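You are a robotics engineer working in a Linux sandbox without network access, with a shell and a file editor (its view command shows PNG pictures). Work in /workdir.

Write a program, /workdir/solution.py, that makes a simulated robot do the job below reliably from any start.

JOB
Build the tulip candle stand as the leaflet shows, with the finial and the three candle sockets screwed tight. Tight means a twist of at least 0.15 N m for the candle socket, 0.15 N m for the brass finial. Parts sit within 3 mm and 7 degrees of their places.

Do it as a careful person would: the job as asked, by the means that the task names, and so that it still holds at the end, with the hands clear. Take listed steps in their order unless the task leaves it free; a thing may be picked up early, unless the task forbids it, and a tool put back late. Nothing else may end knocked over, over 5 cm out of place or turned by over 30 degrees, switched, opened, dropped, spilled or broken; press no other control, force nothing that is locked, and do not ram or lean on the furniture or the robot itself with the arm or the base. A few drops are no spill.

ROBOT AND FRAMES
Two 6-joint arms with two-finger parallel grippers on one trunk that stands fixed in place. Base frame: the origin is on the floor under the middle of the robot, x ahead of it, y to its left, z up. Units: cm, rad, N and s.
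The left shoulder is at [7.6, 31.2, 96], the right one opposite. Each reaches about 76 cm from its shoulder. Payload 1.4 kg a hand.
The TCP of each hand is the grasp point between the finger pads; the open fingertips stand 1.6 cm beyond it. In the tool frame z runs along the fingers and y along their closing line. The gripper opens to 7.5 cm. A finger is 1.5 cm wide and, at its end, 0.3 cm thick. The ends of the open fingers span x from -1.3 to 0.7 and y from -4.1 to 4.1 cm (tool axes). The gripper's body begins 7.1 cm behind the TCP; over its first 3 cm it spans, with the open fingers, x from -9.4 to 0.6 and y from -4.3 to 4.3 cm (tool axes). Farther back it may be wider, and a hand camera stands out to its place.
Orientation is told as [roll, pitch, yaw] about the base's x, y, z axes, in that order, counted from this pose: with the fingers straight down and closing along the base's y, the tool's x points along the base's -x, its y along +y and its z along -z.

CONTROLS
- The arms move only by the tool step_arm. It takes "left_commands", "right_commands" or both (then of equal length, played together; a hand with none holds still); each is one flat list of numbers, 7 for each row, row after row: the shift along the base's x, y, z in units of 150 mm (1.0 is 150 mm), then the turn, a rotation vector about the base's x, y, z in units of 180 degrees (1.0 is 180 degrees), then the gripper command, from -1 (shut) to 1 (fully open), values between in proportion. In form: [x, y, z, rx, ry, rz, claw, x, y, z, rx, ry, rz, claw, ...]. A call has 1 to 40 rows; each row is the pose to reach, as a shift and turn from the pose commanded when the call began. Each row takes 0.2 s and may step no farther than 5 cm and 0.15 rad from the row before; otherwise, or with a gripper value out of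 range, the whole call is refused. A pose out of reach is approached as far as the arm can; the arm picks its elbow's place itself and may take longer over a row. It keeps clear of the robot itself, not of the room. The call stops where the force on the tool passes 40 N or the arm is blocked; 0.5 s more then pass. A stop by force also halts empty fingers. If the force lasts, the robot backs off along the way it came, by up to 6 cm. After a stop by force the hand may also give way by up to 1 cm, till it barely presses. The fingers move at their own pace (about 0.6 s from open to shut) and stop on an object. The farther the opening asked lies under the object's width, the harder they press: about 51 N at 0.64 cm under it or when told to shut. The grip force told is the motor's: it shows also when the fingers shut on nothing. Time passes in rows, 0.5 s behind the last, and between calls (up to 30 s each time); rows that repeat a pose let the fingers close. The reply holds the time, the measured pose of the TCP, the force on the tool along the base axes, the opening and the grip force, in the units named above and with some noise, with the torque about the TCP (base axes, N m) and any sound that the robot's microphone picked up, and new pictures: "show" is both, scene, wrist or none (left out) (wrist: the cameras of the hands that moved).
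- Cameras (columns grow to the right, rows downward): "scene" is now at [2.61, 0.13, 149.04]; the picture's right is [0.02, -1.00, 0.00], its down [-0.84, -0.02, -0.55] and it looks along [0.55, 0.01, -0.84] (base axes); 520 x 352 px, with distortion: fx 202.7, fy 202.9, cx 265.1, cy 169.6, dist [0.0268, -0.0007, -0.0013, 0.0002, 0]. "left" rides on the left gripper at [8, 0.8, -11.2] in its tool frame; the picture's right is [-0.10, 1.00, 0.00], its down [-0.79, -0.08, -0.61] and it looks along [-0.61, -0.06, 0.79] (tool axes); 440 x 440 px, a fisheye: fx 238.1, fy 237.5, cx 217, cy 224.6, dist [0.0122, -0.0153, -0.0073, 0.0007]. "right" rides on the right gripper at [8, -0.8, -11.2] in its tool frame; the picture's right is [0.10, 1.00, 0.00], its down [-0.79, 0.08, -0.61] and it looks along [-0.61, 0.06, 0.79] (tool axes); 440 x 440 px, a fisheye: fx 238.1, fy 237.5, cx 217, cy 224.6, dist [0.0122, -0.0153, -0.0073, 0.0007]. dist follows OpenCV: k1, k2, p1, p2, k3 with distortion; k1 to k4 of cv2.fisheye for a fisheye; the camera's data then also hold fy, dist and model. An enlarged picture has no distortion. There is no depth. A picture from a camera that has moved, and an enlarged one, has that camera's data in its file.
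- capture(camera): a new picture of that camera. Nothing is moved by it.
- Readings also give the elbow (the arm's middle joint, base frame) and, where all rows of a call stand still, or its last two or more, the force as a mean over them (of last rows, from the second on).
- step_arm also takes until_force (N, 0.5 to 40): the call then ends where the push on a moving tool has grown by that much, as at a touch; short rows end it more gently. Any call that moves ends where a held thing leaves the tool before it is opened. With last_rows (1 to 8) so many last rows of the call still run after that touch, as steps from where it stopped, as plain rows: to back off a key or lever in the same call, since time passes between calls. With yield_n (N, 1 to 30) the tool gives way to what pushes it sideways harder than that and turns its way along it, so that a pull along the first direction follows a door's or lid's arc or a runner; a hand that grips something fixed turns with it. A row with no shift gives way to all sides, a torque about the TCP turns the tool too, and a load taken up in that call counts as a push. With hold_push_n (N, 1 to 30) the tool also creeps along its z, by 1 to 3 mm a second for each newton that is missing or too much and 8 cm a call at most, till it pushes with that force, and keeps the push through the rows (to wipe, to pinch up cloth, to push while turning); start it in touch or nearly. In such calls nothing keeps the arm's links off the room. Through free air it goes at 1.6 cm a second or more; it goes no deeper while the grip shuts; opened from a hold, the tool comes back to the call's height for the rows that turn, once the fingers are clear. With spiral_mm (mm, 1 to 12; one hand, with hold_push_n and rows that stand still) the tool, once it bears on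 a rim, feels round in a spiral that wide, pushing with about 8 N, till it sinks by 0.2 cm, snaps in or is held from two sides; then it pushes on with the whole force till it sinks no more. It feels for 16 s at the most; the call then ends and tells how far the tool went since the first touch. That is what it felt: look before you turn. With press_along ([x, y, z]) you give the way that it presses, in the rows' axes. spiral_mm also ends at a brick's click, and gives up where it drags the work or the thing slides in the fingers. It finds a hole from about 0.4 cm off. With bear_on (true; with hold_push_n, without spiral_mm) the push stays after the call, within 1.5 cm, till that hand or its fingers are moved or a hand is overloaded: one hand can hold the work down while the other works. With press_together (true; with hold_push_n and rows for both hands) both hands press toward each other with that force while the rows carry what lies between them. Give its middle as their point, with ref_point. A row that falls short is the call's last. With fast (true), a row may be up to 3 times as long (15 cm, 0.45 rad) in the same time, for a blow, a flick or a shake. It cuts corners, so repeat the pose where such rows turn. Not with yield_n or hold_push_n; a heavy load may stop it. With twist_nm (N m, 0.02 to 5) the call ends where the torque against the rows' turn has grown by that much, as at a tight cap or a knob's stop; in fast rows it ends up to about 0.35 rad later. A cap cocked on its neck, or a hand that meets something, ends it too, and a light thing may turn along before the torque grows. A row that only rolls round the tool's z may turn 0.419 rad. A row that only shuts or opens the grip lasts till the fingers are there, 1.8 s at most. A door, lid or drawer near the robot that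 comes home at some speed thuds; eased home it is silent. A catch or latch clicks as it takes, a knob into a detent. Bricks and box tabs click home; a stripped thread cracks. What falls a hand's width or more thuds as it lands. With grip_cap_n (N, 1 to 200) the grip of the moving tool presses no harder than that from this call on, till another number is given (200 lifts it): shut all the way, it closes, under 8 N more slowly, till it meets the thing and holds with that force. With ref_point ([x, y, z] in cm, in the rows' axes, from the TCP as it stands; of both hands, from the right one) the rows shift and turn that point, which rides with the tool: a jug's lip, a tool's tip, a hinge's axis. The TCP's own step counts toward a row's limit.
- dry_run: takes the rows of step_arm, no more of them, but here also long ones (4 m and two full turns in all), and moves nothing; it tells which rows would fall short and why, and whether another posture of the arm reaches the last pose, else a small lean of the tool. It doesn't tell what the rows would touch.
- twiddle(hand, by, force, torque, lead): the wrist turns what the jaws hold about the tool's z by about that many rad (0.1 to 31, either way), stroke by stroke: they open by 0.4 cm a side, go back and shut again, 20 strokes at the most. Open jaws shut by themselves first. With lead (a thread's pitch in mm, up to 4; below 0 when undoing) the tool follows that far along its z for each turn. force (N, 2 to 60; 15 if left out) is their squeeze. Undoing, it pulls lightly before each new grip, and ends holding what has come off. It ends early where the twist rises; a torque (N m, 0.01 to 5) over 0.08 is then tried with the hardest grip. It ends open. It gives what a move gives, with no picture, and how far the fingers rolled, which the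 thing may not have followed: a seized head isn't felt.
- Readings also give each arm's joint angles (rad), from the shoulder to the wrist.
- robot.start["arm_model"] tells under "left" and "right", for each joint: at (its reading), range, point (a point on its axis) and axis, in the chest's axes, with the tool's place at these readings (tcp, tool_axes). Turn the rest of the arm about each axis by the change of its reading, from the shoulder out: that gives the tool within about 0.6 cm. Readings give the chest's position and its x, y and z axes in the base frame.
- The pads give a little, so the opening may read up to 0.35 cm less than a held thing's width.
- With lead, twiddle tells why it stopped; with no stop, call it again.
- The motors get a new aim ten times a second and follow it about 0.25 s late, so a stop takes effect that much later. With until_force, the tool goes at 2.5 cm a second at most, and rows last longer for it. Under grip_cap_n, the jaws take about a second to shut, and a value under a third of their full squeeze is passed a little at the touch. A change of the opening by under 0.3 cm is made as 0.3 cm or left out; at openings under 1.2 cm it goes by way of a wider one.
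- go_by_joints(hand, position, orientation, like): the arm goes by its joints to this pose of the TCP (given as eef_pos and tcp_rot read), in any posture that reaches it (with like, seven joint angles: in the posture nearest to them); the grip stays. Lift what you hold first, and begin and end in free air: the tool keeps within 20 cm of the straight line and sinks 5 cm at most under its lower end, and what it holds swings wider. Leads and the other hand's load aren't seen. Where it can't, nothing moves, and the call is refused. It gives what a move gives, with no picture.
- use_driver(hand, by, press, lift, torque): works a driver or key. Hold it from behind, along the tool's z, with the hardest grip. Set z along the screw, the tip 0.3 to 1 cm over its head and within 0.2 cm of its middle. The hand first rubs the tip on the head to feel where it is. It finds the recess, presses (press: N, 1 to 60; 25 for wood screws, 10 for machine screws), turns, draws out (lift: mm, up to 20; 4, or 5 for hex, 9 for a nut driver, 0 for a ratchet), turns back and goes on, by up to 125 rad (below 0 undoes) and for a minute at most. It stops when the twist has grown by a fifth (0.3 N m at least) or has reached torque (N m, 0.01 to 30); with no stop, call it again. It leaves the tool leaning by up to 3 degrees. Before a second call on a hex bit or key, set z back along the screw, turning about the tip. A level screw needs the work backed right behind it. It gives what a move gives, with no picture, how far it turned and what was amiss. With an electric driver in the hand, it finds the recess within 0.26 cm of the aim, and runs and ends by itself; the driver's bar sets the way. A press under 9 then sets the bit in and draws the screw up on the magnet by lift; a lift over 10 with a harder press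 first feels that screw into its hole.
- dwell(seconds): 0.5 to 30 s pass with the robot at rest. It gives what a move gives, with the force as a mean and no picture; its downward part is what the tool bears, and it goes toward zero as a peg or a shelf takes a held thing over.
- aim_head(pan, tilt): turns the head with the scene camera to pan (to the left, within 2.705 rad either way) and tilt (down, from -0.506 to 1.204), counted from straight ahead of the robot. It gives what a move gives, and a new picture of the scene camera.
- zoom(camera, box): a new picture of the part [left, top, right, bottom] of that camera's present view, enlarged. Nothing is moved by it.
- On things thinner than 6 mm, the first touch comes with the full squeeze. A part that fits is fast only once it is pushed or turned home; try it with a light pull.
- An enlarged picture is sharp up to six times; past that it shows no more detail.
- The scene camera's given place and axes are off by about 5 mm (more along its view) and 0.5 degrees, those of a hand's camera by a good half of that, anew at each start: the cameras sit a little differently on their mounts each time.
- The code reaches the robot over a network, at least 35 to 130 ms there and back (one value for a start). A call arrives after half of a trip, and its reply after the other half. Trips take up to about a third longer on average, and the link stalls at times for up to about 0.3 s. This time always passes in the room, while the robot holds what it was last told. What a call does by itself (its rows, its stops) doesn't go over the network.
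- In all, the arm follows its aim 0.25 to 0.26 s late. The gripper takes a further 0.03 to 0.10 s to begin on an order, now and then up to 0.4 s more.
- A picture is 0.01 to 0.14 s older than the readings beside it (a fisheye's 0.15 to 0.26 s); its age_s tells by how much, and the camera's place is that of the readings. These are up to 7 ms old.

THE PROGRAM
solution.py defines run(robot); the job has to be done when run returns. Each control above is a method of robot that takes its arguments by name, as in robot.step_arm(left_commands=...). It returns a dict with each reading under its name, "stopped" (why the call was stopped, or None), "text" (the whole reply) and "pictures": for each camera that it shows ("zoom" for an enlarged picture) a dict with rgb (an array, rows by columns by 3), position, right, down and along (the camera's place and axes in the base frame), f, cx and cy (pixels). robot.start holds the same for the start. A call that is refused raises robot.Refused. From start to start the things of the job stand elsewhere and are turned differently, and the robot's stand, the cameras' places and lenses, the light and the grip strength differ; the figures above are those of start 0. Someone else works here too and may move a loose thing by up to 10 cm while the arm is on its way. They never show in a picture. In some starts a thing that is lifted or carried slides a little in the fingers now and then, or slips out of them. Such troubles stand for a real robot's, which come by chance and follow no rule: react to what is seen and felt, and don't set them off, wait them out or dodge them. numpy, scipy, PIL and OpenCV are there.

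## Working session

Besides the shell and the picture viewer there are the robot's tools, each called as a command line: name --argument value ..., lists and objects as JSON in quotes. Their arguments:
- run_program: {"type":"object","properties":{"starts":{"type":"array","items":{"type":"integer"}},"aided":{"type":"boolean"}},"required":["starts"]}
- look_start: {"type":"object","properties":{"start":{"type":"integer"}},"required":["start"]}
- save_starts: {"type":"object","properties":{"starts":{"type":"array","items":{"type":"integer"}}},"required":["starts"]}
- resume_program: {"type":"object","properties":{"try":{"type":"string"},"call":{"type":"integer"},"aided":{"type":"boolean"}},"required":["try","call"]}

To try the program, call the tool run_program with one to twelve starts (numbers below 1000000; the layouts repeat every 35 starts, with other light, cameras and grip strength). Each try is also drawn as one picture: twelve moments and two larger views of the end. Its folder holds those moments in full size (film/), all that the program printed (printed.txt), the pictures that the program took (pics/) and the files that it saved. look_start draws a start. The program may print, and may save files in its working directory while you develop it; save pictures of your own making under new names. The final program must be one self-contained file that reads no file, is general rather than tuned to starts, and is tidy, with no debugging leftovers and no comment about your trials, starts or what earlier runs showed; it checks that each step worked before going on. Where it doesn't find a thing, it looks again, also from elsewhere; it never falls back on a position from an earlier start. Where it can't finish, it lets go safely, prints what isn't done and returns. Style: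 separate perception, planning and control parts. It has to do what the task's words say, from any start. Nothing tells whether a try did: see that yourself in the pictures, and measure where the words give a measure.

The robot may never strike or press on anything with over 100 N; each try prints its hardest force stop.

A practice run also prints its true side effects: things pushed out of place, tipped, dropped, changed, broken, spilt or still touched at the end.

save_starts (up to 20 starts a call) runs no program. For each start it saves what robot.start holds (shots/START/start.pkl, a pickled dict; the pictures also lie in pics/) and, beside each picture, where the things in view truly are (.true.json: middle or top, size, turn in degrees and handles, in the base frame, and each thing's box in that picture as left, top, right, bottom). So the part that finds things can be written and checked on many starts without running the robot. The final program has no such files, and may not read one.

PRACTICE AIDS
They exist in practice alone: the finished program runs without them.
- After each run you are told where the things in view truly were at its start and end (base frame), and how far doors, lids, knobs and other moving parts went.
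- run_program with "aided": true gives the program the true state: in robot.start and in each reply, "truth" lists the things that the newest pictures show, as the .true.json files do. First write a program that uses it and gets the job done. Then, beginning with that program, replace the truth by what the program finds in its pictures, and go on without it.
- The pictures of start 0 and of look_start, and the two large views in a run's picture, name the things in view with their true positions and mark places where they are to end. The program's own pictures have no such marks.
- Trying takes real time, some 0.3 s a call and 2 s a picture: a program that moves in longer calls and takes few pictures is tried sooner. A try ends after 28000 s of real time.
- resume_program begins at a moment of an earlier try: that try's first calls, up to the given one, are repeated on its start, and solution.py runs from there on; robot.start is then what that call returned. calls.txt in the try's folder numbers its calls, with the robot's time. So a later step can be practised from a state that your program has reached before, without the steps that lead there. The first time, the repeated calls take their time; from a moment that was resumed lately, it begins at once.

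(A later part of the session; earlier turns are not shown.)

```bash
cd /workdir; cat src/30* src/35*
```

```text
# =====================================================================================
# Perception: one joint estimate of where the cameras, the hands and the parts are
# =====================================================================================

def spread(shift, lean, height=None, yaw=None):
    """Standard deviations of a pose, from centimetres and degrees."""
    return np.array([shift, shift, shift if height is None else height,
                     lean * DEG, lean * DEG, (lean if yaw is None else yaw) * DEG])


class Estimate:
    """A Gaussian over all the small corrections that the frames need."""

    def __init__(self):
        self.mean, self.cov = np.zeros(0), np.zeros((0, 0))

    def add(self, deviations):
        block = slice(len(self.mean), len(self.mean) + len(deviations))
        self.mean = np.r_[self.mean, np.zeros(len(deviations))]
        self.cov = block_diag(self.cov, np.diag(np.square(deviations)))
        return block

    def restart(self, block, deviations, rows=None):
        """Makes a block zero: a new unknown, or one that follows from the others by rows."""
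        change = np.eye(len(self.mean))
        change[block] = 0 if rows is None else rows
        self.cov = change @ self.cov @ change.T
        self.mean = self.mean.copy()
        self.mean[block] = 0
        self.loosen(block, deviations)

    def loosen(self, block, deviations):
        self.cov = self.cov.copy()
        self.cov[block, block] += np.diag(np.square(deviations))

    def save(self):
        return self.mean, self.cov

    def restore(self, saved):
        self.mean, self.cov = saved

    def correct(self, errors, rows, prior=None):
        """One Gauss-Newton step that brings weighted errors, with their slopes, to terms with a prior."""
        mean, cov = prior or self.save()
        information = rows.T @ rows
        pull = information @ (self.mean - mean) - rows.T @ errors
        cov = np.linalg.solve(np.eye(len(mean)) + cov @ information, cov)
        self.cov = (cov + cov.T) / 2
        self.mean = mean + self.cov @ pull


class Anchor:
    """A pose that is taken as given."""

    def __init__(self, estimate, at=None, shape=None):
        self.estimate, self.shape = estimate, shape
        self.at = np.eye(4) if at is None else at

    def slope(self):
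        return np.zeros((6, len(self.estimate.mean)))


class Frame:
    """An uncertain pose relative to a parent; with a shape it is a body."""

    def __init__(self, parent, nominal, deviations, shape=None):
        self.estimate, self.parent, self.nominal, self.shape = parent.estimate, parent, nominal, shape
        self.block = self.estimate.add(deviations)

    @property
    def local(self):
        return nudged(self.nominal, self.estimate.mean[self.block])

    @property
    def at(self):
        return self.parent.at @ self.local

    def slope(self):
        """How the frame's twist, in the base's axes, depends on the estimate."""
        above = self.parent.at
        rows = lever(above[:3, :3] @ self.local[:3, 3]) @ self.parent.slope()
        rows[:, self.block] += both(above[:3, :3])
        return rows

    def seen_from(self, other):
        """The pose in another frame, and its slope in that frame's axes."""
        here, there = self.at, other.at
        return inv(there) @ here, both(there[:3, :3].T) @ (self.slope() - lever(here[:3, 3] - there[:3, 3]) @ other.slope())

    def doubt(self, other):
        """Standard deviations of the pose in another frame."""
        rows = self.seen_from(other)[1]
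        return np.sqrt(np.maximum(np.sum(rows @ self.estimate.cov * rows, axis=1), 0))

    def put(self, parent, nominal, deviations):
        """Forgets where the frame was."""
        self.parent, self.nominal = parent, nominal
        self.estimate.restart(self.block, deviations)

    def attach(self, parent, deviations, keep=np.eye(6)):
        """Lets the frame ride on another parent from where it is now; keep maps the doubt that it takes along."""
        nominal, rows = self.seen_from(parent)
        self.parent, self.nominal = parent, nominal
        self.estimate.restart(self.block, deviations, keep @ rows)

    def loosen(self, deviations):
        self.estimate.loosen(self.block, deviations)

# =====================================================================================
# Perception: pictures, and the fit of shapes to the edges in them
# =====================================================================================

def camera_pose(data):
    return pose(data['position'], square_up(np.array([data['right'], data['down'], data['along']], float).T))


class Lens:
    """How a camera, given as a frame, maps points to pixels."""

    def __init__(self, data, camera):
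        self.camera = camera
        self.size = np.array(data['rgb'].shape[1::-1])
        self.focal = np.array([data['f'], data.get('fy', data['f'])], float)
        self.centre = np.array([data['cx'], data['cy']], float)
        self.model, self.dist = data.get('model'), data.get('dist')

    def lens(self, points):
        """Pixels of points given in the camera's axes."""
        if self.model == 'fisheye':
            off = np.maximum(np.hypot(points[:, 0], points[:, 1]), 1e-9)
            angle = np.arctan2(off, points[:, 2])
            square = np.minimum(angle, 1.2) ** 2
            gain = angle * (1 + sum(k * square ** (i + 1) for i, k in enumerate(self.dist))) / off
            return points[:, :2] * gain[:, None] * self.focal + self.centre
        flat = points[:, :2] / np.maximum(points[:, 2:], 1e-3)
        if self.model is not None:
            k1, k2, p1, p2, k3 = self.dist
            x, y = flat.T
            square = np.minimum(x * x + y * y, 4)
            flat = flat * (1 + square * (k1 + square * (k2 + square * k3)))[:, None] + np.c_[
                2 * p1 * x * y + p2 * (square + 2 * x * x), p1 * (square + 2 * y * y) + 2 * p2 * x * y]
        return flat * self.focal + self.centre

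    def project(self, points):
        return self.lens(apply(inv(self.camera.at), np.atleast_2d(points)))

    def slopes(self, points):
        """Pixels of the points, and how they move with the points (n x 2 x 3)."""
        nearby = self.project(np.vstack([points + 1e-3 * e for e in (0, X, Y, Z)])).reshape(4, -1, 2)
        return nearby[0], np.moveaxis(nearby[1:] - nearby[0], 0, 2) * 1e3

    def rays(self, pixels):
        """Directions of sight of pixels."""
        pixels = np.atleast_2d(pixels)
        flat = (pixels - self.centre) / self.focal

        def direction():
            if self.model != 'fisheye':
                return np.c_[flat, np.ones(len(flat))]
            angle = np.maximum(np.linalg.norm(flat, axis=1, keepdims=True), 1e-9)
            return np.c_[flat * np.sin(angle) / angle, np.cos(angle)]

        for _ in range(6):
            flat = flat + 0.9 * (pixels - self.lens(direction())) / self.focal
        return unit(direction() @ self.camera.at[:3, :3].T)

    def on_level(self, pixels, height):
        """Where the sight lines of pixels meet a level plane."""
        eye, rays = self.camera.at[:3, 3], self.rays(pixels)
        return eye + rays * ((height - eye[2]) / np.minimum(rays[:, 2:], -1e-3))

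    def inside(self, pixels, margin=3):
        within = np.all((pixels > margin) & (pixels < self.size - 1 - margin), axis=1)
        if self.model == 'fisheye':
            within &= np.linalg.norm((pixels - self.centre) / self.focal, axis=1) < 1.0
        return within


class Picture(Lens):
    """One picture, with the edges in it."""

    BINS = 8

    def __init__(self, data, camera):
        super().__init__(data, camera)
        self.rgb = np.ascontiguousarray(data['rgb'])
        tone = cv2.GaussianBlur(np.sqrt(self.rgb.astype(np.float32) + 12), (0, 0), 0.9)
        self.slope = [cv2.Sobel(tone, cv2.CV_32F, *order, ksize=3) / 8 for order in ((1, 0), (0, 1))]
        self.grain = max(0.02, float(np.percentile(np.sqrt(sum(g ** 2 for g in self.slope).sum(axis=2)), 30)))
        self.maps = {}

    @staticmethod
    def sample(image, pixels):
        shape = pixels.shape[:-1]
        flat = pixels.reshape(shape[0], -1, 2).astype(np.float32)
        values = cv2.remap(image, flat, None, cv2.INTER_LINEAR, borderMode=cv2.BORDER_REPLICATE)
        return values.reshape(shape + image.shape[2:])

    @cached_property
    def tints(self):
        """How much each pixel has the colour of each material, with the table's wood as the reference."""
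        red, green, blue = cv2.split(np.log(cv2.GaussianBlur(self.rgb.astype(np.float32), (0, 0), 0.7) + 10))
        light = green - np.percentile(green, 92)
        warmth = red - blue
        warmth = warmth - np.percentile(warmth[light > -0.35], 75)
        ruby, pale = ramp(red - green, 0.45, 0.7), ramp(light, -0.9, -0.5)
        tints = {'ruby': ruby, 'brass': ramp(warmth, 0.15, 0.4) * (1 - ruby),
                 'wax': pale * np.exp(-((warmth + 0.08) / 0.11) ** 2),
                 'tray': ramp(light, -1.3, -1.0) * ramp(-warmth, 0.15, 0.23)}
        return {name: tint.astype(np.float32) for name, tint in tints.items()}

    def salience(self, strength):
        return strength ** 2 / (strength ** 2 + (2.5 * self.grain + 0.08) ** 2)

    def edges_across(self, pixels, normals, reach, keep=5):
        """For each pixel the edges that cross its normal within reach: their offsets and their worth."""
        steps = np.arange(-math.ceil(reach) - 1, math.ceil(reach) + 2)
        tangents = normals[:, ::-1] * (-1, 1)
        grid = (pixels[:, None, None] + steps[None, :, None, None] * normals[:, None, None]
                + np.array([-1.5, 0, 1.5])[None, None, :, None] * tangents[:, None, None])
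        gx, gy = (self.sample(g, grid).mean(axis=2) for g in self.slope)
        across = np.linalg.norm(gx * normals[:, None, :1] + gy * normals[:, None, 1:], axis=2)
        along = np.linalg.norm(gx * tangents[:, None, :1] + gy * tangents[:, None, 1:], axis=2)
        before, here, after = across[:, :-2], across[:, 1:-1], across[:, 2:]
        square_on = (here ** 2 / (here ** 2 + along[:, 1:-1] ** 2 + 1e-9)) ** 5
        worth = self.salience(here) * square_on * (0.6 + 0.4 * here / (across.max(axis=1, keepdims=True) + 1e-9))
        worth = worth * ((here > before) & (here >= after))
        offsets = steps[1:-1] + np.clip(0.5 * (after - before) / np.maximum(2 * here - before - after, 1e-6), -1, 1)
        best = np.argsort(-worth, axis=1)[:, :keep]
        return np.take_along_axis(offsets, best, 1), np.take_along_axis(worth, best, 1)

    def edge_maps(self, slack):
        """For each direction, how much more edge lies within slack pixels than is usual thereabouts."""
        if slack not in self.maps:
            gx, gy = self.slope
            xx, yy, xy = (gx * gx).sum(axis=2), (gy * gy).sum(axis=2), (gx * gy).sum(axis=2)
            size, angle = np.sqrt(xx + yy), 0.5 * np.arctan2(2 * xy, xx - yy)
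            ridge = self.salience(size) * (size >= 0.8 * cv2.dilate(size, np.ones((3, 3), np.uint8)))
            maps = []
            for k in range(self.BINS):
                one = (ridge * np.cos(angle - k * math.pi / self.BINS) ** 12).astype(np.float32)
                one = cv2.dilate(one, cv2.getStructuringElement(cv2.MORPH_ELLIPSE, (2 * slack - 1,) * 2))
                one = cv2.GaussianBlur(one, (0, 0), 0.4 + 0.4 * slack)
                maps.append(one - 0.6 * cv2.blur(one, (10 * slack + 11,) * 2))
            self.maps[slack] = np.array(maps)
        return self.maps[slack]


class Sighting:
    """The edge points of one body that one picture should show."""

    def __init__(self, picture, body, blockers, most=500):
        self.picture, self.body = picture, body
        at, eye = body.at, picture.camera.at[:3, 3]
        points, tangents, outward, outline, shows, colour = body.shape.edges(apply(inv(at), eye))
        index = np.flatnonzero(shows & picture.inside(picture.project(apply(at, points))))
        self.wanted, self.framed = np.count_nonzero(shows), len(index)
        spacing = body.shape.spacing * max(1.0, len(index) / (2 * most))
        if len(index) > 2 * most:
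            index = index[np.linspace(0, len(index) - 1, 2 * most).astype(int)]
        lifted = apply(at, points + 0.03 * outward)
        for other in dict.fromkeys([body, *blockers]):
            back = inv(other.at)
            index = index[~other.shape.hides(apply(back, eye), apply(back, lifted[index]))]
        pixels, slope = picture.slopes(apply(at, points[index]))
        along = np.einsum('nij,nj->ni', slope, tangents[index] @ at[:3, :3].T)
        normals = unit(along)[:, ::-1] * (-1, 1)
        outward = np.einsum('nij,nj->ni', slope, outward[index] @ at[:3, :3].T)
        self.normals = normals * np.where(np.sum(normals * outward, axis=1, keepdims=True) < 0, -1, 1)
        self.points, self.pixels = points[index], pixels
        self.outline, self.colour = outline[index], colour[index]
        self.weights = np.where(self.outline, 1.0, 0.6) * np.minimum(np.linalg.norm(along, axis=1) * spacing / 3, 1)
        self.scale = float(np.median(np.linalg.norm(slope, axis=2))) if len(index) else 1.0
        self.offsets = self.worth = None

    def __len__(self):
        return len(self.points)

    def search(self, reach):
        self.offsets, self.worth = self.picture.edges_across(self.pixels, self.normals, reach)

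    def misses(self, pixels, tolerance):
        """How far the likeliest edge lies from each point, and how much it counts."""
        gaps = self.offsets - np.sum((pixels - self.pixels) * self.normals, axis=1, keepdims=True)
        likely = self.worth / (1 + (gaps / tolerance) ** 2) ** 2
        best = np.argmax(likely, axis=1)[:, None]
        return np.take_along_axis(gaps, best, 1)[:, 0], np.take_along_axis(likely, best, 1)[:, 0]

    def support(self, tolerance=2.5):
        """The share of the expected edges that the picture does show."""
        if len(self) < 6:
            return 0.0
        self.search(2 * tolerance)
        return float(np.sum(self.misses(self.pixels, tolerance)[1] * self.weights) / np.sum(self.weights))

    def contrast(self, tint, shifts):
        """How much more of a tint lies just inside the outline than just outside, for each shift in pixels."""
        pixels, step = self.pixels[self.outline] + shifts[:, None], 2 * self.normals[self.outline]
        tint = self.picture.tints[tint]
        return np.mean(Picture.sample(tint, pixels - step) - Picture.sample(tint, pixels + step), axis=1)

    def motion(self):
        """Present pixels of the points, their slopes by the body's twist, and that twist's by the estimate."""
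        body, camera = self.body.at, self.picture.camera.at
        points = apply(body, self.points)
        pixels, slope = self.picture.slopes(points)
        by_twist = np.concatenate([slope, np.cross((points - body[:3, 3])[:, None], slope)], 2)
        return pixels, by_twist, self.body.slope() - lever(body[:3, 3] - camera[:3, 3]) @ self.picture.camera.slope()

    def doubt(self):
        """By how many pixels the points are uncertain."""
        _, by_twist, rows = self.motion()
        cov = rows @ self.body.estimate.cov @ rows.T
        return math.sqrt(max(0.0, np.mean(np.sum(by_twist @ cov * by_twist, axis=(1, 2)))))


class Fit:
    """Corrects the estimate until the bodies' edges lie on those in the pictures."""

    def __init__(self, estimate, pictures, bodies, blockers):
        self.estimate, self.pictures, self.bodies, self.blockers = estimate, pictures, bodies, blockers
        self.prior = estimate.save()

    def sighting(self, picture, body, most=400):
        return Sighting(picture, body, self.blockers, most)

    def undo(self):
        self.estimate.restore(self.prior)

    @staticmethod
    def condensed(errors, by_twist, rows):
        """The same least-squares term in six rows."""
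        basis, triangle = np.linalg.qr(by_twist)
        return basis.T @ errors, triangle @ rows

    def step(self, terms, prior):
        if terms:
            errors, rows = zip(*terms)
            self.estimate.correct(np.concatenate(errors), np.vstack(rows), prior)

    def refine(self, tolerances=(5, 3, 2, 1.5), views=None, prior=None):
        views = views or [(picture, body) for picture in self.pictures for body in self.bodies]
        for tolerance in tolerances:
            sightings = [s for s in (self.sighting(*view) for view in views) if len(s) >= 6]
            views = [(s.picture, s.body) for s in sightings]
            for s in sightings:
                s.search(2 * tolerance + 1)
            for _ in range(3):
                terms = []
                for s in sightings:
                    pixels, by_twist, rows = s.motion()
                    gaps, likely = s.misses(pixels, tolerance)
                    share = min(1.0, 100 / np.sum(s.weights))
                    noise = math.hypot(0.5 * tolerance, s.body.shape.error * s.scale)
                    weight = np.sqrt(likely * s.weights * share) / noise
                    across = np.einsum('ni,nij->nj', s.normals, by_twist)
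                    terms.append(self.condensed(-gaps * weight, across * weight[:, None], rows))
                self.step(terms, prior or self.prior)
        return self

    def slide(self, picture, bodies, reach, turns=(0.0,), scales=(1.0,)):
        """Finds where in the picture, within reach pixels, the bodies' edges fit best, and moves them there."""
        sightings = [s for s in (self.sighting(picture, body, 200) for body in bodies) if len(s) >= 6]
        if not sightings:
            return self
        pixels = np.vstack([s.pixels for s in sightings])
        normals = np.vstack([s.normals for s in sightings])
        weights = np.concatenate([s.weights for s in sightings])
        middle, best = pixels.mean(axis=0), (-np.inf, None)
        slack = 2 if np.ptp(pixels, axis=0).max() < 220 else 3
        span = int(reach) // slack * slack
        margin = span + 40
        maps = np.pad(picture.edge_maps(slack), ((0, 0), (margin, margin), (margin, margin)))
        steps = np.arange(-span, span + 1, slack)
        nearness = 1 - 0.15 * np.add.outer(steps ** 2, steps ** 2) / max(span, 1) ** 2
        for turn in turns:
            bins = np.round((np.arctan2(normals[:, 1], normals[:, 0]) + turn) / math.pi * picture.BINS).astype(int)
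            for scale in scales:
                matrix = scale * rot(Z * turn)[:2, :2]
                moved = np.clip(np.round((pixels - middle) @ matrix.T + middle), -39, picture.size + 38)
                total = 0
                for (x, y), k, weight in zip(moved.astype(int) + margin, bins % picture.BINS, weights):
                    total = total + weight * maps[k, y - span:y + span + 1:slack, x - span:x + span + 1:slack]
                total = total * nearness
                row, column = np.unravel_index(np.argmax(total), total.shape)
                if total[row, column] > best[0]:
                    best = total[row, column], (matrix, np.array([steps[column], steps[row]]))
        matrix, shift = best[1]
        before = self.estimate.save()
        for _ in range(3):
            terms = []
            for s in sightings:
                now, by_twist, rows = s.motion()
                weight = math.sqrt(3 / len(pixels)) / slack
                errors = now - ((s.pixels - middle) @ matrix.T + middle + shift)
                terms.append(self.condensed(errors.ravel() * weight, by_twist.reshape(-1, 6) * weight, rows))
            self.step(terms, before)
        return self

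    def seek(self, picture, bodies):
        """Finds bodies, all together, in a picture in which they are too uncertain to be refined at once."""
        sightings = [s for s in (self.sighting(picture, body, 150) for body in bodies) if len(s) >= 12]
        doubt = np.median([s.doubt() for s in sightings]) if sightings else 0
        if doubt > 2:
            bodies, pixels = [s.body for s in sightings], np.vstack([s.pixels for s in sightings])
            warp = min(0.03, 0.5 * doubt / np.sqrt(np.sum(pixels.var(axis=0))))
            wide = doubt > 10
            self.slide(picture, bodies, min(3 * doubt + 4, 150), (0, -warp, warp) if wide else (0.0,),
                       (1, 1 - 1.5 * warp, 1 + 1.5 * warp) if wide else (1.0,))
            self.refine((5, 3), [(picture, body) for body in bodies], self.estimate.save())

    def run(self, groups):
        """Finds group after group of bodies in each picture, then fits them all together."""
        for picture in self.pictures:
            for group in groups:
                self.seek(picture, group)
        return self.refine()

    def retry(self, body, twists):
        """Fits again from other starting poses of a body, and keeps what the pictures bear out best."""
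        best = self.support(body)[0] + 0.03, self.estimate.save()
        views = [(picture, body) for picture in self.pictures]
        mean, cov = self.estimate.save()
        for twist in twists:
            start = mean.copy()
            start[body.block] = self.prior[0][body.block] + twist
            wide = cov.copy()
            wide[body.block, body.block] += self.prior[1][body.block, body.block]
            self.estimate.restore((start, wide))
            self.refine((8, 5, 3), views, (start, wide))
            if self.support(body)[0] > best[0] - 0.05:
                self.refine((3, 2, 1.5))
                best = max(best, (self.support(body)[0], self.estimate.save()), key=lambda option: option[0])
        self.estimate.restore(best[1])
        return self

    def support(self, body):
        """The share of a body's expected edges that the pictures show, and how many points that rests on."""
        sightings = [self.sighting(picture, body) for picture in self.pictures]
        count = sum(len(s) for s in sightings)
        return sum(s.support() * len(s) for s in sightings) / max(count, 1), count
```

```bash
cd /workdir; cat src/37* src/40*
```

```text
# =====================================================================================
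# Perception: the table, and the search for parts on it
# =====================================================================================

class Layout:
    """A map of the trays, and of the stretch of table that they span."""

    CELL, CORNER, SIZE = 0.5, np.array([10.0, -80.0]), (160, 320)

    def __init__(self, outlines):
        corners = np.round([cv2.boxPoints(box) for box in outlines]).astype(np.int32)
        self.trays = sorted((self.CORNER + self.CELL * np.array(box[0][::-1]) for box in outlines), key=lambda at: -at[1])
        self.on_tray, self.within = self.depth(corners), self.depth([cv2.convexHull(np.vstack(corners))])

    @classmethod
    def outlines(cls, picture, level):
        """The rectangles, in cells, of the two largest patches in a picture that look like trays."""
        cells = np.stack(np.meshgrid(*map(np.arange, cls.SIZE), indexing='ij'), axis=2).reshape(-1, 2)
        pixels = picture.project(np.c_[cls.CORNER + cls.CELL * cells, np.full(len(cells), level + 1.0)])
        grey = (Picture.sample(picture.tints['tray'], pixels.reshape(*cls.SIZE, 2)) > 0.6).astype(np.uint8)
        grey = cv2.morphologyEx(grey, cv2.MORPH_OPEN, np.ones((2, 2), np.uint8))
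        patches = cv2.findContours(grey, cv2.RETR_EXTERNAL, cv2.CHAIN_APPROX_SIMPLE)[0]
        boxes = [cv2.minAreaRect(patch) for patch in sorted(patches, key=cv2.contourArea, reverse=True)]
        return [box for box in boxes if 18 < min(box[1]) * cls.CELL and max(box[1]) * cls.CELL < 42
                and 28 < cls.CORNER[0] + box[0][1] * cls.CELL < 66][:2]

    @classmethod
    def depth(cls, polygons):
        """How far each cell lies within some polygons; outside of them it is below zero."""
        mask = cv2.fillPoly(np.zeros(cls.SIZE, np.uint8), list(polygons), 1)
        return cls.CELL * (cv2.distanceTransform(mask, cv2.DIST_L2, 5) - cv2.distanceTransform(1 - mask, cv2.DIST_L2, 5))

    def lookup(self, values, points):
        cells = np.round((np.asarray(points)[..., :2] - self.CORNER) / self.CELL)
        cells = np.clip(cells, 0, np.array(self.SIZE) - 1).astype(int)
        return values[cells[..., 0], cells[..., 1]]

    def ground(self, points):
        """How high above the table a thing stands at these points."""
        return TRAY_FLOOR * ramp(self.lookup(self.on_tray, points), -1.0, 1.0)

    def room(self, points):
        """How far these points are from the trays and from where the table may end."""
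        return np.minimum(-self.lookup(self.on_tray, points), self.lookup(self.within, points) + 3.0)


class Match:
    """A place where a picture seems to show a part of some kind."""

    def __init__(self, camera, kind, at, score):
        self.camera, self.kind, self.at, self.score = camera, kind, at, score

    def gap(self, part):
        """How far, seen from above, it lies from a part."""
        mine, other = (apply(thing.at, np.c_[thing.kind.bulk[:, :2], thing.kind.bulk[:, 3:].mean(axis=1)])[:, :2]
                       for thing in (self, part))
        apart = np.linalg.norm(mine[:, None] - other, axis=2) - self.kind.bulk[:, 2:3] - part.kind.bulk[:, 2]
        return apart.min()


def uncovered(picture, parts):
    """The pixels that none of these parts takes up."""
    mask = np.ones(picture.size[::-1], np.uint8)
    rim = np.array([heading(k * math.pi / 6) for k in range(12)])
    for part in parts:
        for x, y, radius, low, high in part.kind.bulk:
            corners = np.vstack([(x, y, z) + (radius + 0.25) * rim for z in (low, high + 0.25)])
            pixels = picture.project(apply(part.at, corners))
            if picture.inside(pixels, -100).all():
                cv2.fillConvexPoly(mask, cv2.convexHull(np.round(pixels).astype(np.int32)), 0)
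    return mask


def search(picture, kind, rests, layout, level, known):
    """The places on the table where a kind, lying in one of some ways, best fits the edges and tints of a picture."""
    tint = cv2.blur(picture.tints[kind.tint], (5, 5)) * uncovered(picture, known)
    rows, columns = np.nonzero(tint[::2, ::2] > 0.3)
    seeds, edges, eye = 2.0 * np.c_[columns, rows], picture.edge_maps(2), picture.camera.at[:3, 3]
    found = []
    for rest in rests:
        mark = apply(rest, kind.mark)
        spots = picture.on_level(seeds, level + TRAY_FLOOR + mark[2])
        spots = picture.on_level(seeds, level + layout.ground(spots - mark)[:, None] + mark[2])
        usable = np.flatnonzero((layout.lookup(layout.within, spots - mark) > -14) & picture.inside(seeds))
        cells = np.floor(spots[usable, :2] / (0.11 * (eye[2] - level))).astype(int) @ (1000, 1)
        for cell in np.unique(cells):
            members = usable[cells == cell]
            centre = spots[members].mean(axis=0)
            sighting = Sighting(picture, Anchor(None, shifted(rest, centre - mark), kind.stored), [], 50)
            if len(members) < 4 or sighting.framed < 0.9 * sighting.wanted or sighting.outline.sum() < 8:
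                continue
            shifts = seeds[members] - picture.project(centre)
            x, y = np.moveaxis(np.clip(np.round(sighting.pixels + shifts[:, None]), 0, picture.size - 1).astype(int), 2, 0)
            bins = np.round(np.arctan2(*sighting.normals.T[::-1]) / math.pi * picture.BINS).astype(int) % picture.BINS
            scores = edges[bins, y, x] @ sighting.weights / sighting.weights.sum() + 0.5 * sighting.contrast(kind.tint, shifts)
            found += [Match(picture.camera, kind, shifted(rest, spots[members[i]] - mark), scores[i])
                      for i in np.argsort(-scores)[:12:3]]
    return found

# =====================================================================================
# Perception: looking at the parts
# =====================================================================================

CLEAR = 0.33


class Part(Frame):
    """A part of the stand. Its parent is the table, the hand that holds it or the part that it sits on."""

    def __init__(self, kind, table):
        super().__init__(table, np.eye(4), np.zeros(6), kind.stored)
        self.kind, self.seat = kind, None

    @property
    def middle(self):
        return apply(self.at, self.kind.middle)

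    def pivots(self, angles):
        """Twists that swing the held part between the pads."""
        grip = self.local[:3, :3] @ self.kind.grip_point
        return [np.r_[grip - rot(Y * angle) @ grip, Y * angle] for angle in angles]

    def allow_slip(self, shift, swing):
        """Lets the held part have slid along the pads and swung between them."""
        twist = self.pivots([1e-3])[0] * 1e3 * swing
        self.loosen(np.r_[shift, 0.01, shift, np.array([0.3, 0.1, 0.3]) * DEG])
        self.estimate.cov[self.block, self.block] += np.outer(twist, twist)

    def centre_in_hand(self):
        """Takes into account that the pads hold the gripped axis midway between them and along their faces."""
        for _ in range(2):
            local = self.local
            reach, axis = local[:3, :3] @ self.kind.grip_point, local[:3, 2]
            rows = np.zeros((2, len(self.estimate.mean)))
            rows[0, self.block] = lever(reach)[1] / 0.025
            rows[1, self.block] = np.r_[0, 0, 0, np.cross(axis, Y)] / (0.7 * DEG)
            self.estimate.correct(np.array([(local[1, 3] + reach[1]) / 0.025, axis[1] / (0.7 * DEG)]), rows)


class Seat:
    """Where a kind of part belongs on another part, and how far above that it begins to enter."""

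    def __init__(self, kind, parent, local, entry):
        self.kind, self.parent, self.local, self.entry = kind, parent, local, entry
        self.part, self.done = None, False

    @property
    def at(self):
        return self.parent.at @ self.local

    def miss(self, part):
        """The twist by which a part is off this seat, in the seat's axes; a round part has no turn to be off by."""
        relative = inv(self.at) @ part.at
        turn = turn_between(Z, relative[:3, 2]) if part.kind.round else relative[:3, :3]
        return np.r_[relative[:3, 3], rotvec(turn)]

    def holds(self, part, rise=0.0):
        """Whether a part is seen to sit here, at most a rise too high."""
        miss = self.miss(part)
        return np.hypot(*miss[:2]) < 0.32 and miss[2] < rise + 0.22 and np.linalg.norm(miss[3:]) < 6 * DEG

    def fill(self, part):
        if part is not None:
            part.seat = self
        elif self.part is not None:
            self.part.seat, self.done = None, False
        self.part = part


class Eyes:
    """The cameras, and what has been seen with them."""

    def __init__(self, link, estimate, arms):
        self.link, self.estimate, self.arms = link, estimate, arms
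        self.table = Frame(Anchor(estimate), upright((0, 0, 74.0)), spread(0, 0.02, 0.4, 0))
        self.lens = link.robot.start['pictures']['scene']
        self.camera = Frame(Anchor(estimate, camera_pose(self.lens)), np.eye(4), spread(0.6, 0.7, 0.9))
        self.parts, self.holders = [], []
        self.lost = [Part(kind, self.table) for kind in SEARCH_ORDER for _ in range(kind.count)]
        self.foot, self.layout = self.lost[0], None

    @property
    def level(self):
        return self.table.at[2, 3]

    @property
    def stand(self):
        """The foot and what is mounted on it."""
        return [part for part in self.parts if part is self.foot or part.seat]

    @property
    def loose(self):
        return [part for part in self.parts if part.parent is self.table and part is not self.foot]

    def near(self, point, radius):
        """The parts at rest that reach into a ball."""
        return [part for part in self.parts
                if part.parent not in self.arms and np.linalg.norm(part.middle - point) < radius + part.kind.size]

    def picture(self, arm, data):
        if arm:
            arm.update(camera_pose(data) @ inv(arm.camera.nominal), arm.joints)
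        else:
            self.camera.parent.at = camera_pose(data)
        return Picture(data, (arm or self).camera)

    def whole(self, arm):
        """A picture by an arm's camera or, with None, by the head's."""
        name = arm.side if arm else 'scene'
        return self.picture(arm, self.link.call('capture', camera=name)['pictures'][name])

    def zoom(self, arm, centre, radius):
        """An enlarged picture round a point."""
        owner = arm or self
        whole = Lens(owner.lens, owner.camera)
        pixel = whole.project(centre)[0]
        half = max(radius * whole.focal[0] / np.linalg.norm(centre - owner.camera.at[:3, 3]), whole.size[1] / 12)
        half = np.minimum(half * whole.size / whole.size[1], whole.size / 2)
        pixel = np.clip(pixel, half, whole.size - half)
        box = [int(round(v)) for v in (*(pixel - half), *(pixel + half))]
        return self.picture(arm, self.link.call('zoom', camera=arm.side if arm else 'scene', box=box)['pictures']['zoom'])

    def fit(self, pictures, bodies):
        """Fits bodies to pictures: first the hands and their loads, then what is at rest, as a whole and one by one."""
        riding = [body for body in bodies if body in self.arms or body.parent in self.arms]
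        resting = [body for body in bodies if body not in riding]
        groups = [[body] for body in riding] + [resting] * (len(resting) > 1) + [[body] for body in resting]
        return Fit(self.estimate, pictures, bodies, [*self.arms, *self.parts]).run(groups)

    def look(self, arms, centre, radius):
        """Takes a picture round a point with each of some arms, and fits what is there; the first arm is the one at work."""
        bodies = [arms[0], *filter(None, [arms[0].held]), *self.near(centre, radius)]
        return self.fit([self.zoom(arm, centre, radius) for arm in arms], bodies)

    def map_table(self, pan, tilt):
        """Turns the head and maps the trays; tells whether both are in view."""
        picture = self.picture(None, self.link.call('aim_head', pan=pan, tilt=tilt)['pictures']['scene'])
        outlines = Layout.outlines(picture, self.level)
        self.layout = Layout(outlines) if len(outlines) == 2 else None
        return self.layout is not None

    def lose(self, part):
        """Gives up what is known of a part's place."""
        if part.seat:
            part.seat.fill(None)
        self.parts.remove(part)
        self.lost.append(part)

    def lay(self, part, at, source, way):
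        """Takes a part to stand on the table or a tray, where a way from a pose that rides on a source comes down."""
        edge = abs(self.layout.lookup(self.layout.on_tray, at[:3, 3])) < 2.5
        keep = np.diag([1.0, 1, 0, 0, 0, 1])
        keep[:2, 2] = -way[:2] / way[2]
        part.put(source, inv(source.at) @ at, np.zeros(6))
        part.attach(self.table, spread(0.5, 0.2, 0.3 if edge else 0.03, 0.1 if part.kind.round else 6), keep)
        part.nominal[2, 3] = self.layout.ground(at[:3, 3])

    def find(self, pictures, kind):
        """Gives the lost parts of a kind the best free places that the pictures show for it."""
        lost = [part for part in self.lost if part.kind is kind]
        matches = [match for picture in pictures if lost
                   for match in search(picture, kind, kind.rests, self.layout, self.level, self.parts)]
        for match in sorted(matches, key=lambda match: -match.score):
            if lost and match.score > kind.likeness and all(match.gap(other) > -0.3 for other in self.loose):
                part, at = lost.pop(), match.at
                if part is self.foot:
                    at = at @ upright((0, 0, 0), THIRD * round(wrap(azimuth_of(part.at[:3, 0]) - azimuth_of(at[:3, 0])) / THIRD))
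                self.lay(part, at, match.camera, at[:3, 3] - match.camera.at[:3, 3])
                self.lost.remove(part)
                self.parts.append(part)

    def search_all(self, pictures):
        """Searches pictures for all lost parts, and keeps those whose edges they bear out."""
        known = list(self.parts)
        for kind in SEARCH_ORDER:
            self.find(pictures, kind)
        found = [part for part in self.parts if part not in known]
        fit = self.fit(pictures, found)
        for part in found:
            if fit.support(part)[0] < CLEAR:
                self.lose(part)

    def survey(self):
        """Finds the stand and all loose parts anew with the head's camera."""
        places = [np.mean(self.layout.trays, axis=0), *self.layout.trays]
        pictures = [self.zoom(None, np.r_[place, self.level + 3], 20) for place in places]
        for part in self.loose:
            self.lose(part)
        if self.foot in self.parts:
            self.foot.loosen(spread(4, 0, 0, 3))
            fit = self.fit(pictures[:1], self.stand)
            if fit.support(self.foot)[0] < CLEAR:
                fit.undo()
                self.lose(self.foot)
        self.search_all(pictures)
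```

```bash
cd /workdir; cat src/50*
```

```text
# =====================================================================================
# Planning: grasps, viewpoints and ways through free air
# =====================================================================================

AZIMUTHS = np.arange(-180, 180, 10) * DEG
TILTS = np.array([30, 35, 25, 40, 20, 45]) * DEG


def grasp(kind, at, azimuth, tilt):
    """The tool's pose that grips a part standing at a pose."""
    axes = turn_between(Z, at[:3, 2]) @ pointing(azimuth, tilt)
    ahead = np.cross(axes[:, 1], at[:3, 2])
    tip = apply(at, (kind.grip_at, 0, kind.tip_height)) - (0.56 * math.cos(tilt) - 0.4 * math.sin(tilt)) * ahead
    return pose(tip - axes @ FINGER_TIP, axes)


def holding_at(part, seat, height, azimuth):
    """The tool's pose that holds its part a height above a seat."""
    there = seat.at @ pose(height * Z)
    if part.kind.round:
        there = there @ upright((0, 0, 0), azimuth - attitude(there @ inv(part.local))[0])
    return there @ inv(part.local)


def hand_balls(opening):
    """Balls (x, y, z, radius) in the tool's axes that stand for the fingers, the gripper, the camera and the wrist."""
    balls = []
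    for side in (1, -1):
        sections = (FINGER_SECTIONS + (0, opening / 2, 0)) * (1, side, 1)
        for near, far in zip(sections[:-1], sections[1:]):
            for share in (0, 0.33, 0.67):
                corners = near + share * (far - near)
                balls += [(*point, 0.05) for point in (*corners, (corners[0] + corners[1]) / 2, (corners[2] + corners[3]) / 2)]
    balls += [(x, y, -9, 2.2) for x in (-7.6, -4.4, -1.2) for y in (-4, 0, 4)]
    balls += [(-4.4, 0, z, 3.4) for z in (-13, -17, -21, -25)]
    balls += [(8.5, 0, -12, 2.3), (5, 0, -12.5, 1.3), (2, 0, -12.5, 1.3)]
    return np.array(balls)


def part_balls(kind):
    """Balls in the part's axes that stand for its underside and flanks."""
    return np.array([(x + radius * math.cos(a), y + radius * math.sin(a), z, 0.05) for x, y, radius, low, high in kind.bulk
                     for a in np.arange(8) * math.pi / 4 for z in (low, high)])


def placed(balls, at):
    return np.c_[apply(at, balls[:, :3]), balls[:, 3]]


def arm_balls(arm, joints):
    """Balls that stand for a whole arm in a posture."""
    tool, _, points = arm.chain.forward(joints + arm.offsets)
    forearm = [(*(points[2] + share * (points[3] - points[2])), 4.5) for share in np.linspace(0, 1, 5)]
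    return np.vstack([placed(hand_balls(arm.opening), tool), forearm])


class Obstacles:
    """Parts as upright cylinders, and other things as balls."""

    def __init__(self, bodies, balls=None, floor=-np.inf):
        rows = [np.c_[apply(at, np.c_[kind.bulk[:, :2], kind.bulk[:, 3:].mean(axis=1)]), kind.bulk[:, 2],
                      (kind.bulk[:, 4] - kind.bulk[:, 3]) / 2] for kind, at in bodies]
        self.cylinders = np.vstack(rows) if rows else np.array([[0, 0, -1e3, 0, 0]])
        self.balls, self.floor = balls, floor

    def clearance(self, balls):
        offset = balls[:, None, :3] - self.cylinders[:, :3]
        out = np.hypot(offset[..., 0], offset[..., 1]) - self.cylinders[:, 3]
        up = np.abs(offset[..., 2]) - self.cylinders[:, 4]
        gaps = np.hypot(np.maximum(out, 0), np.maximum(up, 0)) + np.minimum(np.maximum(out, up), 0)
        least = np.min(np.minimum(gaps.min(axis=1), balls[:, 2] - self.floor) - balls[:, 3])
        if self.balls is not None:
            apart = np.linalg.norm(balls[:, None, :3] - self.balls[:, :3], axis=2) - balls[:, 3:] - self.balls[:, 3]
            least = min(least, apart.min() - 1.5)
        return float(least)


class Planner:
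    """Chooses poses and ways from what the eyes know."""

    def __init__(self, eyes, arms):
        self.eyes, self.arms = eyes, arms

    def other(self, arm):
        return self.arms[1] if arm is self.arms[0] else self.arms[0]

    def obstacles(self, without=(), arm=None, floor=-np.inf):
        """The parts but those named and, for an arm, the other arm."""
        bodies = [(part.kind, part.at) for part in self.eyes.parts if part not in without]
        other = None if arm is None else self.other(arm)
        return Obstacles(bodies, other and arm_balls(other, other.joints), self.eyes.level + floor)

    @staticmethod
    def rest_pose(arm):
        return pose((22, 42 * arm.sign, 99), pointing(0.3 * arm.sign, 25 * DEG))

    def viewpoint(self, arm, point, turn=0.0, tilt=15 * DEG, back=11.0):
        """A pose, above all the parts, from which an arm's camera overlooks a point."""
        azimuth = self.bearing(arm, point) + turn
        for extra in range(0, 25, 2):
            at = pose(np.r_[point[:2], self.summit() + 5.5] - (back + extra) * heading(azimuth), pointing(azimuth, tilt))
            if arm.chain.room(arm.solve(at)) > 0.15:
                return at
        raise Trouble('the %s arm has no viewpoint' % arm.side)

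    def summit(self):
        """How high the stand reaches."""
        return max([self.eyes.level + STUD_TOP] + [part.at[2, 3] + part.kind.height for part in self.eyes.stand])

    def hover(self, seat):
        """The height above a seat at which a part is clear of the stand, wherever that may have been pushed."""
        return max(seat.entry + 1.8, self.summit() + 0.8 - seat.at[2, 3])

    @staticmethod
    def way_up(arm, height):
        """A track that lifts the tool by a height; where that is out of reach, it also draws back and tilts."""
        start = arm.at
        back = -heading(attitude(start)[0])
        for lift in (height, 0.7 * height, 0.4 * height):
            for slant in (0, 0.3, 0.6, 1.0):
                try:
                    return arm.track(line(start, nudged(start, np.r_[lift * (Z + slant * back), -0.25 * slant * start[:3, 1]]), 0.8))
                except Trouble:
                    continue
        return [arm.joints]

    def route(self, arm, goal):
        """A track of joint readings from where the arm is up, across and down to a goal."""
        start, end = arm.at, arm.solve(goal)
        if arm.chain.room(end) < 0.03:
            raise Trouble('the %s arm does not reach' % arm.side)
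        balls = hand_balls(max(arm.opening, arm.width))
        if arm.held:
            balls = np.vstack([balls, placed(part_balls(arm.held.kind), arm.held.local)])
        room = self.obstacles([arm.held], arm, floor=1.5)
        floor = min(start[2, 3], goal[2, 3])
        best = None
        for back in (0, 5, 10, 15):
            for height in floor + np.array([0, 2, 4, 6, 8, 10, 12, 15, 18, 21, 24, 27]):
                vias = [self.raised(arm, at, height, back) for at in (start, goal)]
                first, last = arm.solve(vias[0], arm.joints), arm.solve(vias[1], end)
                if min(arm.chain.room(first), arm.chain.room(last)) < 0.05:
                    break
                across = [arm.tool_at(first + share * (last - first)) for share in np.linspace(0, 1, 14)]
                gap = min(room.clearance(placed(balls, at)) for at in across)
                for at, via in zip((start, goal), vias):
                    there = room.clearance(placed(balls, at))
                    for share in (0.25, 0.5, 0.75):
                        on_way = room.clearance(placed(balls, between(at, via, share)))
                        gap = min(gap, on_way if on_way < min(there, 2.0) - 0.3 else np.inf)
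                if best is None or gap > best[0] + 0.2:
                    best = gap, vias, first, last
                if gap >= 2.5:
                    break
            if best and best[0] >= 2.5:
                break
        if best is None or best[0] < 0.6:
            raise Trouble('the %s arm has no free way' % arm.side)
        _, vias, first, last = best
        track = arm.track(line(start, vias[0], 2.5)) if np.abs(difference(vias[0], start)).max() > 0.1 else []
        way = np.linalg.norm(vias[1][:3, 3] - vias[0][:3, 3])
        count = math.ceil(1.5 * max(way / 3.5, np.abs(last - first).max() / 0.12) + 0.5)
        track += [first + share * (last - first) for share in eased(count)]
        if np.abs(difference(vias[1], goal)).max() > 0.1:
            track += [arm.solve(at, last) for at in line(vias[1], goal, 2.0)]
        return track

    @staticmethod
    def raised(arm, at, height, back):
        """The pose lifted to a height and, where that is far up, drawn back toward the arm's base."""
        lift = max(0.0, height - at[2, 3])
        return shifted(at, lift * Z - back * unit((at[:3, 3] - arm.chain.base) * (1, 1, 0)))

    @staticmethod
    def bearing(arm, point):
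        return azimuth_of(point - arm.chain.base)

    def ease(self, arm, poses, opening, room):
        """How comfortable a set of tool poses is: 1 at best, under 0 when out of reach or in the way of something."""
        balls, joints, worst = hand_balls(opening), None, 1.0
        for at in poses:
            joints = arm.solve(at, joints)
            worst = min(worst, (arm.chain.room(joints) - 0.08) / 0.3)
            if worst < 0:
                return worst
            worst = min(worst, (room.clearance(placed(balls, at)) - 0.1) / 1.0)
        return worst

    def watching(self, arm, point, away_from):
        """A pose from which an idle arm's camera sees a point from the side, across the line of the working camera."""
        room, options = self.obstacles(arm=arm, floor=2.0), []
        sight = point - away_from
        for turn in np.arange(-60, 61, 15) * DEG:
            azimuth = self.bearing(arm, point) + turn
            for distance, rise, tilt in ((24, 4, 45), (24, 8, 40), (28, 4, 45), (28, 10, 40), (32, 12, 40)):
                axes = pointing(azimuth, tilt * DEG)
                eye = point - distance * heading(azimuth) + rise * Z
                at = pose(eye - axes @ arm.camera.nominal[:3, 3], axes)
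                joints = arm.solve(at)
                if arm.chain.room(joints) < 0.15:
                    continue
                gap = room.clearance(arm_balls(arm, joints))
                across = abs(math.sin(azimuth - azimuth_of(sight)))
                options.append((min(gap, 3.5) + 3 * across - 0.08 * distance - 0.05 * rise - 0.2 * abs(turn), gap, at))
        options = [option for option in options if option[1] > 2.0]
        return max(options, key=lambda option: option[0])[2] if options else None

    def comfort(self, arm, tools, heights, opening, room, lead=0.0):
        """For each tool pose, how well an arm manages it at some heights above; it likes to point a lead past its bearing."""
        scores = []
        for tool in tools:
            turn = wrap(attitude(tool)[0] - self.bearing(arm, tool[:3, 3]))
            ease = self.ease(arm, [shifted(tool, h * Z) for h in heights], opening, room) if abs(turn) < 1.75 else -1
            scores.append(ease - 0.2 * (turn - lead) ** 2 if ease > 0 else -np.inf)
        return np.array(scores)

    def choose_hold(self, arm, part, seat):
        """A score, and the tilt and the azimuth with which an arm best picks a part up to take it to a seat."""
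        kind, room, best = part.kind, self.obstacles([part], floor=TRAY_FLOOR - 0.7), (-np.inf, None, None)
        turn = azimuth_of(seat.at[:3, 0]) - azimuth_of(part.at[:3, 0])
        for rank, tilt in enumerate(TILTS):
            if best[0] > 1.95 - 0.1 * rank:
                break
            here = self.comfort(arm, [grasp(kind, part.at, a, tilt) for a in AZIMUTHS], (0, kind.lift), kind.opening, room)
            if np.isfinite(here).any():
                there = self.comfort(arm, [grasp(kind, seat.at, a + turn, tilt) for a in AZIMUTHS],
                                     (0, max(self.hover(seat), kind.lift)), kind.opening, room)
                scores = here + (there.max() if kind.round else there) - 0.1 * rank
                if scores.max() > best[0]:
                    best = scores.max(), tilt, AZIMUTHS[np.argmax(scores)]
        return best

    def choose_fetch(self, seat, parts):
        """The arm, the part, the tilt and the azimuth with which to fill a seat; near parts are taken first."""
        pairs = sorted(((arm, part) for arm in self.arms for part in parts),
                       key=lambda pair: np.linalg.norm((pair[1].middle - pair[0].chain.base)[:2]))
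        best = -np.inf, None
        for arm, part in pairs:
            score, tilt, azimuth = self.choose_hold(arm, part, seat)
            if score > best[0]:
                best = score, (arm, part, tilt, azimuth)
            if best[0] > 0.9:
                break
        if best[1] is None:
            raise Trouble('no arm can take a %s to its place' % seat.kind)
        return best[1]

    def choose_azimuth(self, arm, seat):
        """The azimuth from which an arm best sets the part that it holds on a seat."""
        part = arm.held
        azimuths = AZIMUTHS if part.kind.round else AZIMUTHS[:1]
        scores = self.comfort(arm, [holding_at(part, seat, 0, a) for a in azimuths], (0, self.hover(seat)), part.kind.opening,
                              self.obstacles([part]), 0.7 * part.kind.screws)
        if part.kind.round and not np.isfinite(scores).any():
            raise Trouble('the %s cannot be set down as it is held' % part.kind)
        return azimuths[np.argmax(scores)]

    def choose_seat(self, seats):
        """The seat to fill next: the farthest, so that no hand has to reach over what is mounted."""
        arm = min(self.arms, key=lambda arm: min([np.linalg.norm(part.middle - arm.chain.base) for part in self.eyes.loose
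                                                  if part.kind is seats[0].kind], default=0))
        return max(seats, key=lambda seat: np.linalg.norm(apply(seat.at, seat.kind.grip_point) - arm.chain.base))

    def choose_spot(self, arm):
        """A tool pose that sets the held part down on a free place."""
        part, layout = arm.held, self.eyes.layout
        room = self.obstacles([part])
        spots = np.array([(*(tray + (x, y)), 0) for tray in layout.trays for x in range(-12, 13, 2) for y in range(-10, 11, 2)])
        options = []
        for spot in spots[layout.lookup(layout.on_tray, spots) > part.kind.size + 1]:
            there = Seat(part.kind, self.eyes.table, pose(spot + TRAY_FLOOR * Z), 0)
            tool = holding_at(part, there, 0, self.bearing(arm, spot))
            tool = turned_about(tool, spot, self.bearing(arm, spot) - attitude(tool)[0])
            gap = min([room.clearance(placed(part_balls(part.kind), tool @ part.local))]
                      + [np.linalg.norm(spot[:2] - holder[:2]) - 2 - part.kind.size for holder in self.eyes.holders])
            options.append((min(gap, 3) - 0.02 * np.linalg.norm(spot[:2] - arm.at[:2, 3]), tool))
        for _, tool in sorted(options, key=lambda option: -option[0]):
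            if self.ease(arm, [tool, shifted(tool, part.kind.lift * Z)], part.kind.opening, room) > 0.1:
                return tool
        raise Trouble('there is no free place for the %s' % part.kind)

    def site_cost(self, centres, yaws):
        """How awkward the cups are to reach when the foot stands at these places."""
        turns = yaws[:, None] + np.arange(3) * THIRD
        cups = centres[:, None] + (POCKET_RADIUS + CUP_REACH) * np.stack([np.cos(turns), np.sin(turns)], axis=2)
        cost = 0
        for arm, easy in zip(self.arms, (48, 42)):
            reach = np.linalg.norm(cups - arm.chain.base[:2], axis=2)
            cost = cost + np.maximum(reach.max(axis=1) - easy, 0) ** 2 + np.maximum(29 - reach.min(axis=1), 0) ** 2
        return cost

    def choose_tow(self, foot, room_at):
        """The arm, and the foot's poses on the way, that bring it to a better place; None if it is good enough.

        Lifted a little by the end of a bracket, the foot swivels on its far edge and slides along that bracket.
        """
        centre, yaw = foot.at[:2, 3], azimuth_of(foot.at[:3, 0])
        now = self.site_cost(centre[None], np.array([yaw]))[0]
        margin = min(FOOT_RADIUS + 1.5, room_at(centre[None])[0] - 0.2)
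        grid = np.meshgrid(yaw + np.arange(3) * THIRD, np.arange(-70, 71, 7) * DEG, np.arange(0, 24), np.arange(-49, 50, 7) * DEG)
        start, first, distance, second = (axis.ravel() for axis in grid)

        def place(index, shares):
            along = lambda angle: np.stack([np.cos(angle), np.sin(angle)], axis=-1)
            angle = start[index] + shares[0] * first[index]
            heel = centre - FOOT_HEEL * along(start[index]) + shares[1] * distance[index, None] * along(angle)
            angle = angle + shares[2] * second[index]
            return heel + FOOT_HEEL * along(angle), angle

        stages = [np.clip(t - np.arange(3), 0, 1) for t in np.linspace(0, 3, 19)]
        cost = self.site_cost(*place(slice(None), (1, 1, 1))) + 4 * (first ** 2 + second ** 2) + 0.1 * distance
        for shares in stages:
            cost[room_at(place(slice(None), shares)[0]) < margin] = np.inf
        cost[np.cos(start) > 0.3] = np.inf
        level = foot.at[2, 3]
        room = self.obstacles([foot])
        for index in np.argsort(cost)[:400]:
            if cost[index] > 0.7 * now - 8:
                break
            poses = [upright((*xy, level), angle) for xy, angle in (place(index, shares) for shares in stages)]
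            for arm in sorted(self.arms, key=lambda arm: -heading(start[index]) @ unit(arm.chain.base - foot.at[:3, 3])):
                for tilt in (35 * DEG, 45 * DEG, 55 * DEG):
                    tools = [grasp(FOOT, at, azimuth_of(at[:3, 0]) + math.pi, tilt) for at in poses]
                    if self.ease(arm, [shifted(tools[0], 4 * Z), *tools[::3], shifted(tools[-1], 4 * Z)], FOOT.opening, room) > 0.3:
                        return arm, tilt, poses
        return None

    def free_to_turn(self, arm, kind, tools, room):
        return [self.ease(arm, [tool, shifted(tool, 1.2 * Z)], kind.opening, room) > 0.1 for tool in tools]

    def first_stroke(self, arm, seat):
        """How far an arm can turn the part that it holds on a seat clockwise."""
        angles = np.arange(1, 19) * 10 * DEG
        tools = [turned_about(arm.at, seat.at[:3, 3], -angle) for angle in angles]
        return angles[max(0, [*self.free_to_turn(arm, seat.kind, tools, self.obstacles([arm.held])), False].index(False) - 1)]

    def choose_stroke(self, arm, seat):
        """A score, the tilt, the first azimuth and the angle of the best strokes by which an arm can screw a part in."""
        kind, room, best = seat.kind, self.obstacles([seat.part]), (-np.inf, None, None, None)
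        turns = self.bearing(arm, seat.at[:3, 3]) + np.arange(90, -91, -10) * DEG
        for tilt in np.arange(5, 41, 5) * DEG:
            if best[0] > math.pi - tilt:
                break
            first = 0
            for last, free in enumerate(self.free_to_turn(arm, kind, [grasp(kind, seat.at, a, tilt) for a in turns], room)):
                first = first if free else last + 1
                if last > first + 2 and turns[first] - turns[last] - tilt > best[0]:
                    best = turns[first] - turns[last] - tilt, tilt, turns[first], turns[first] - turns[last]
        return best
```

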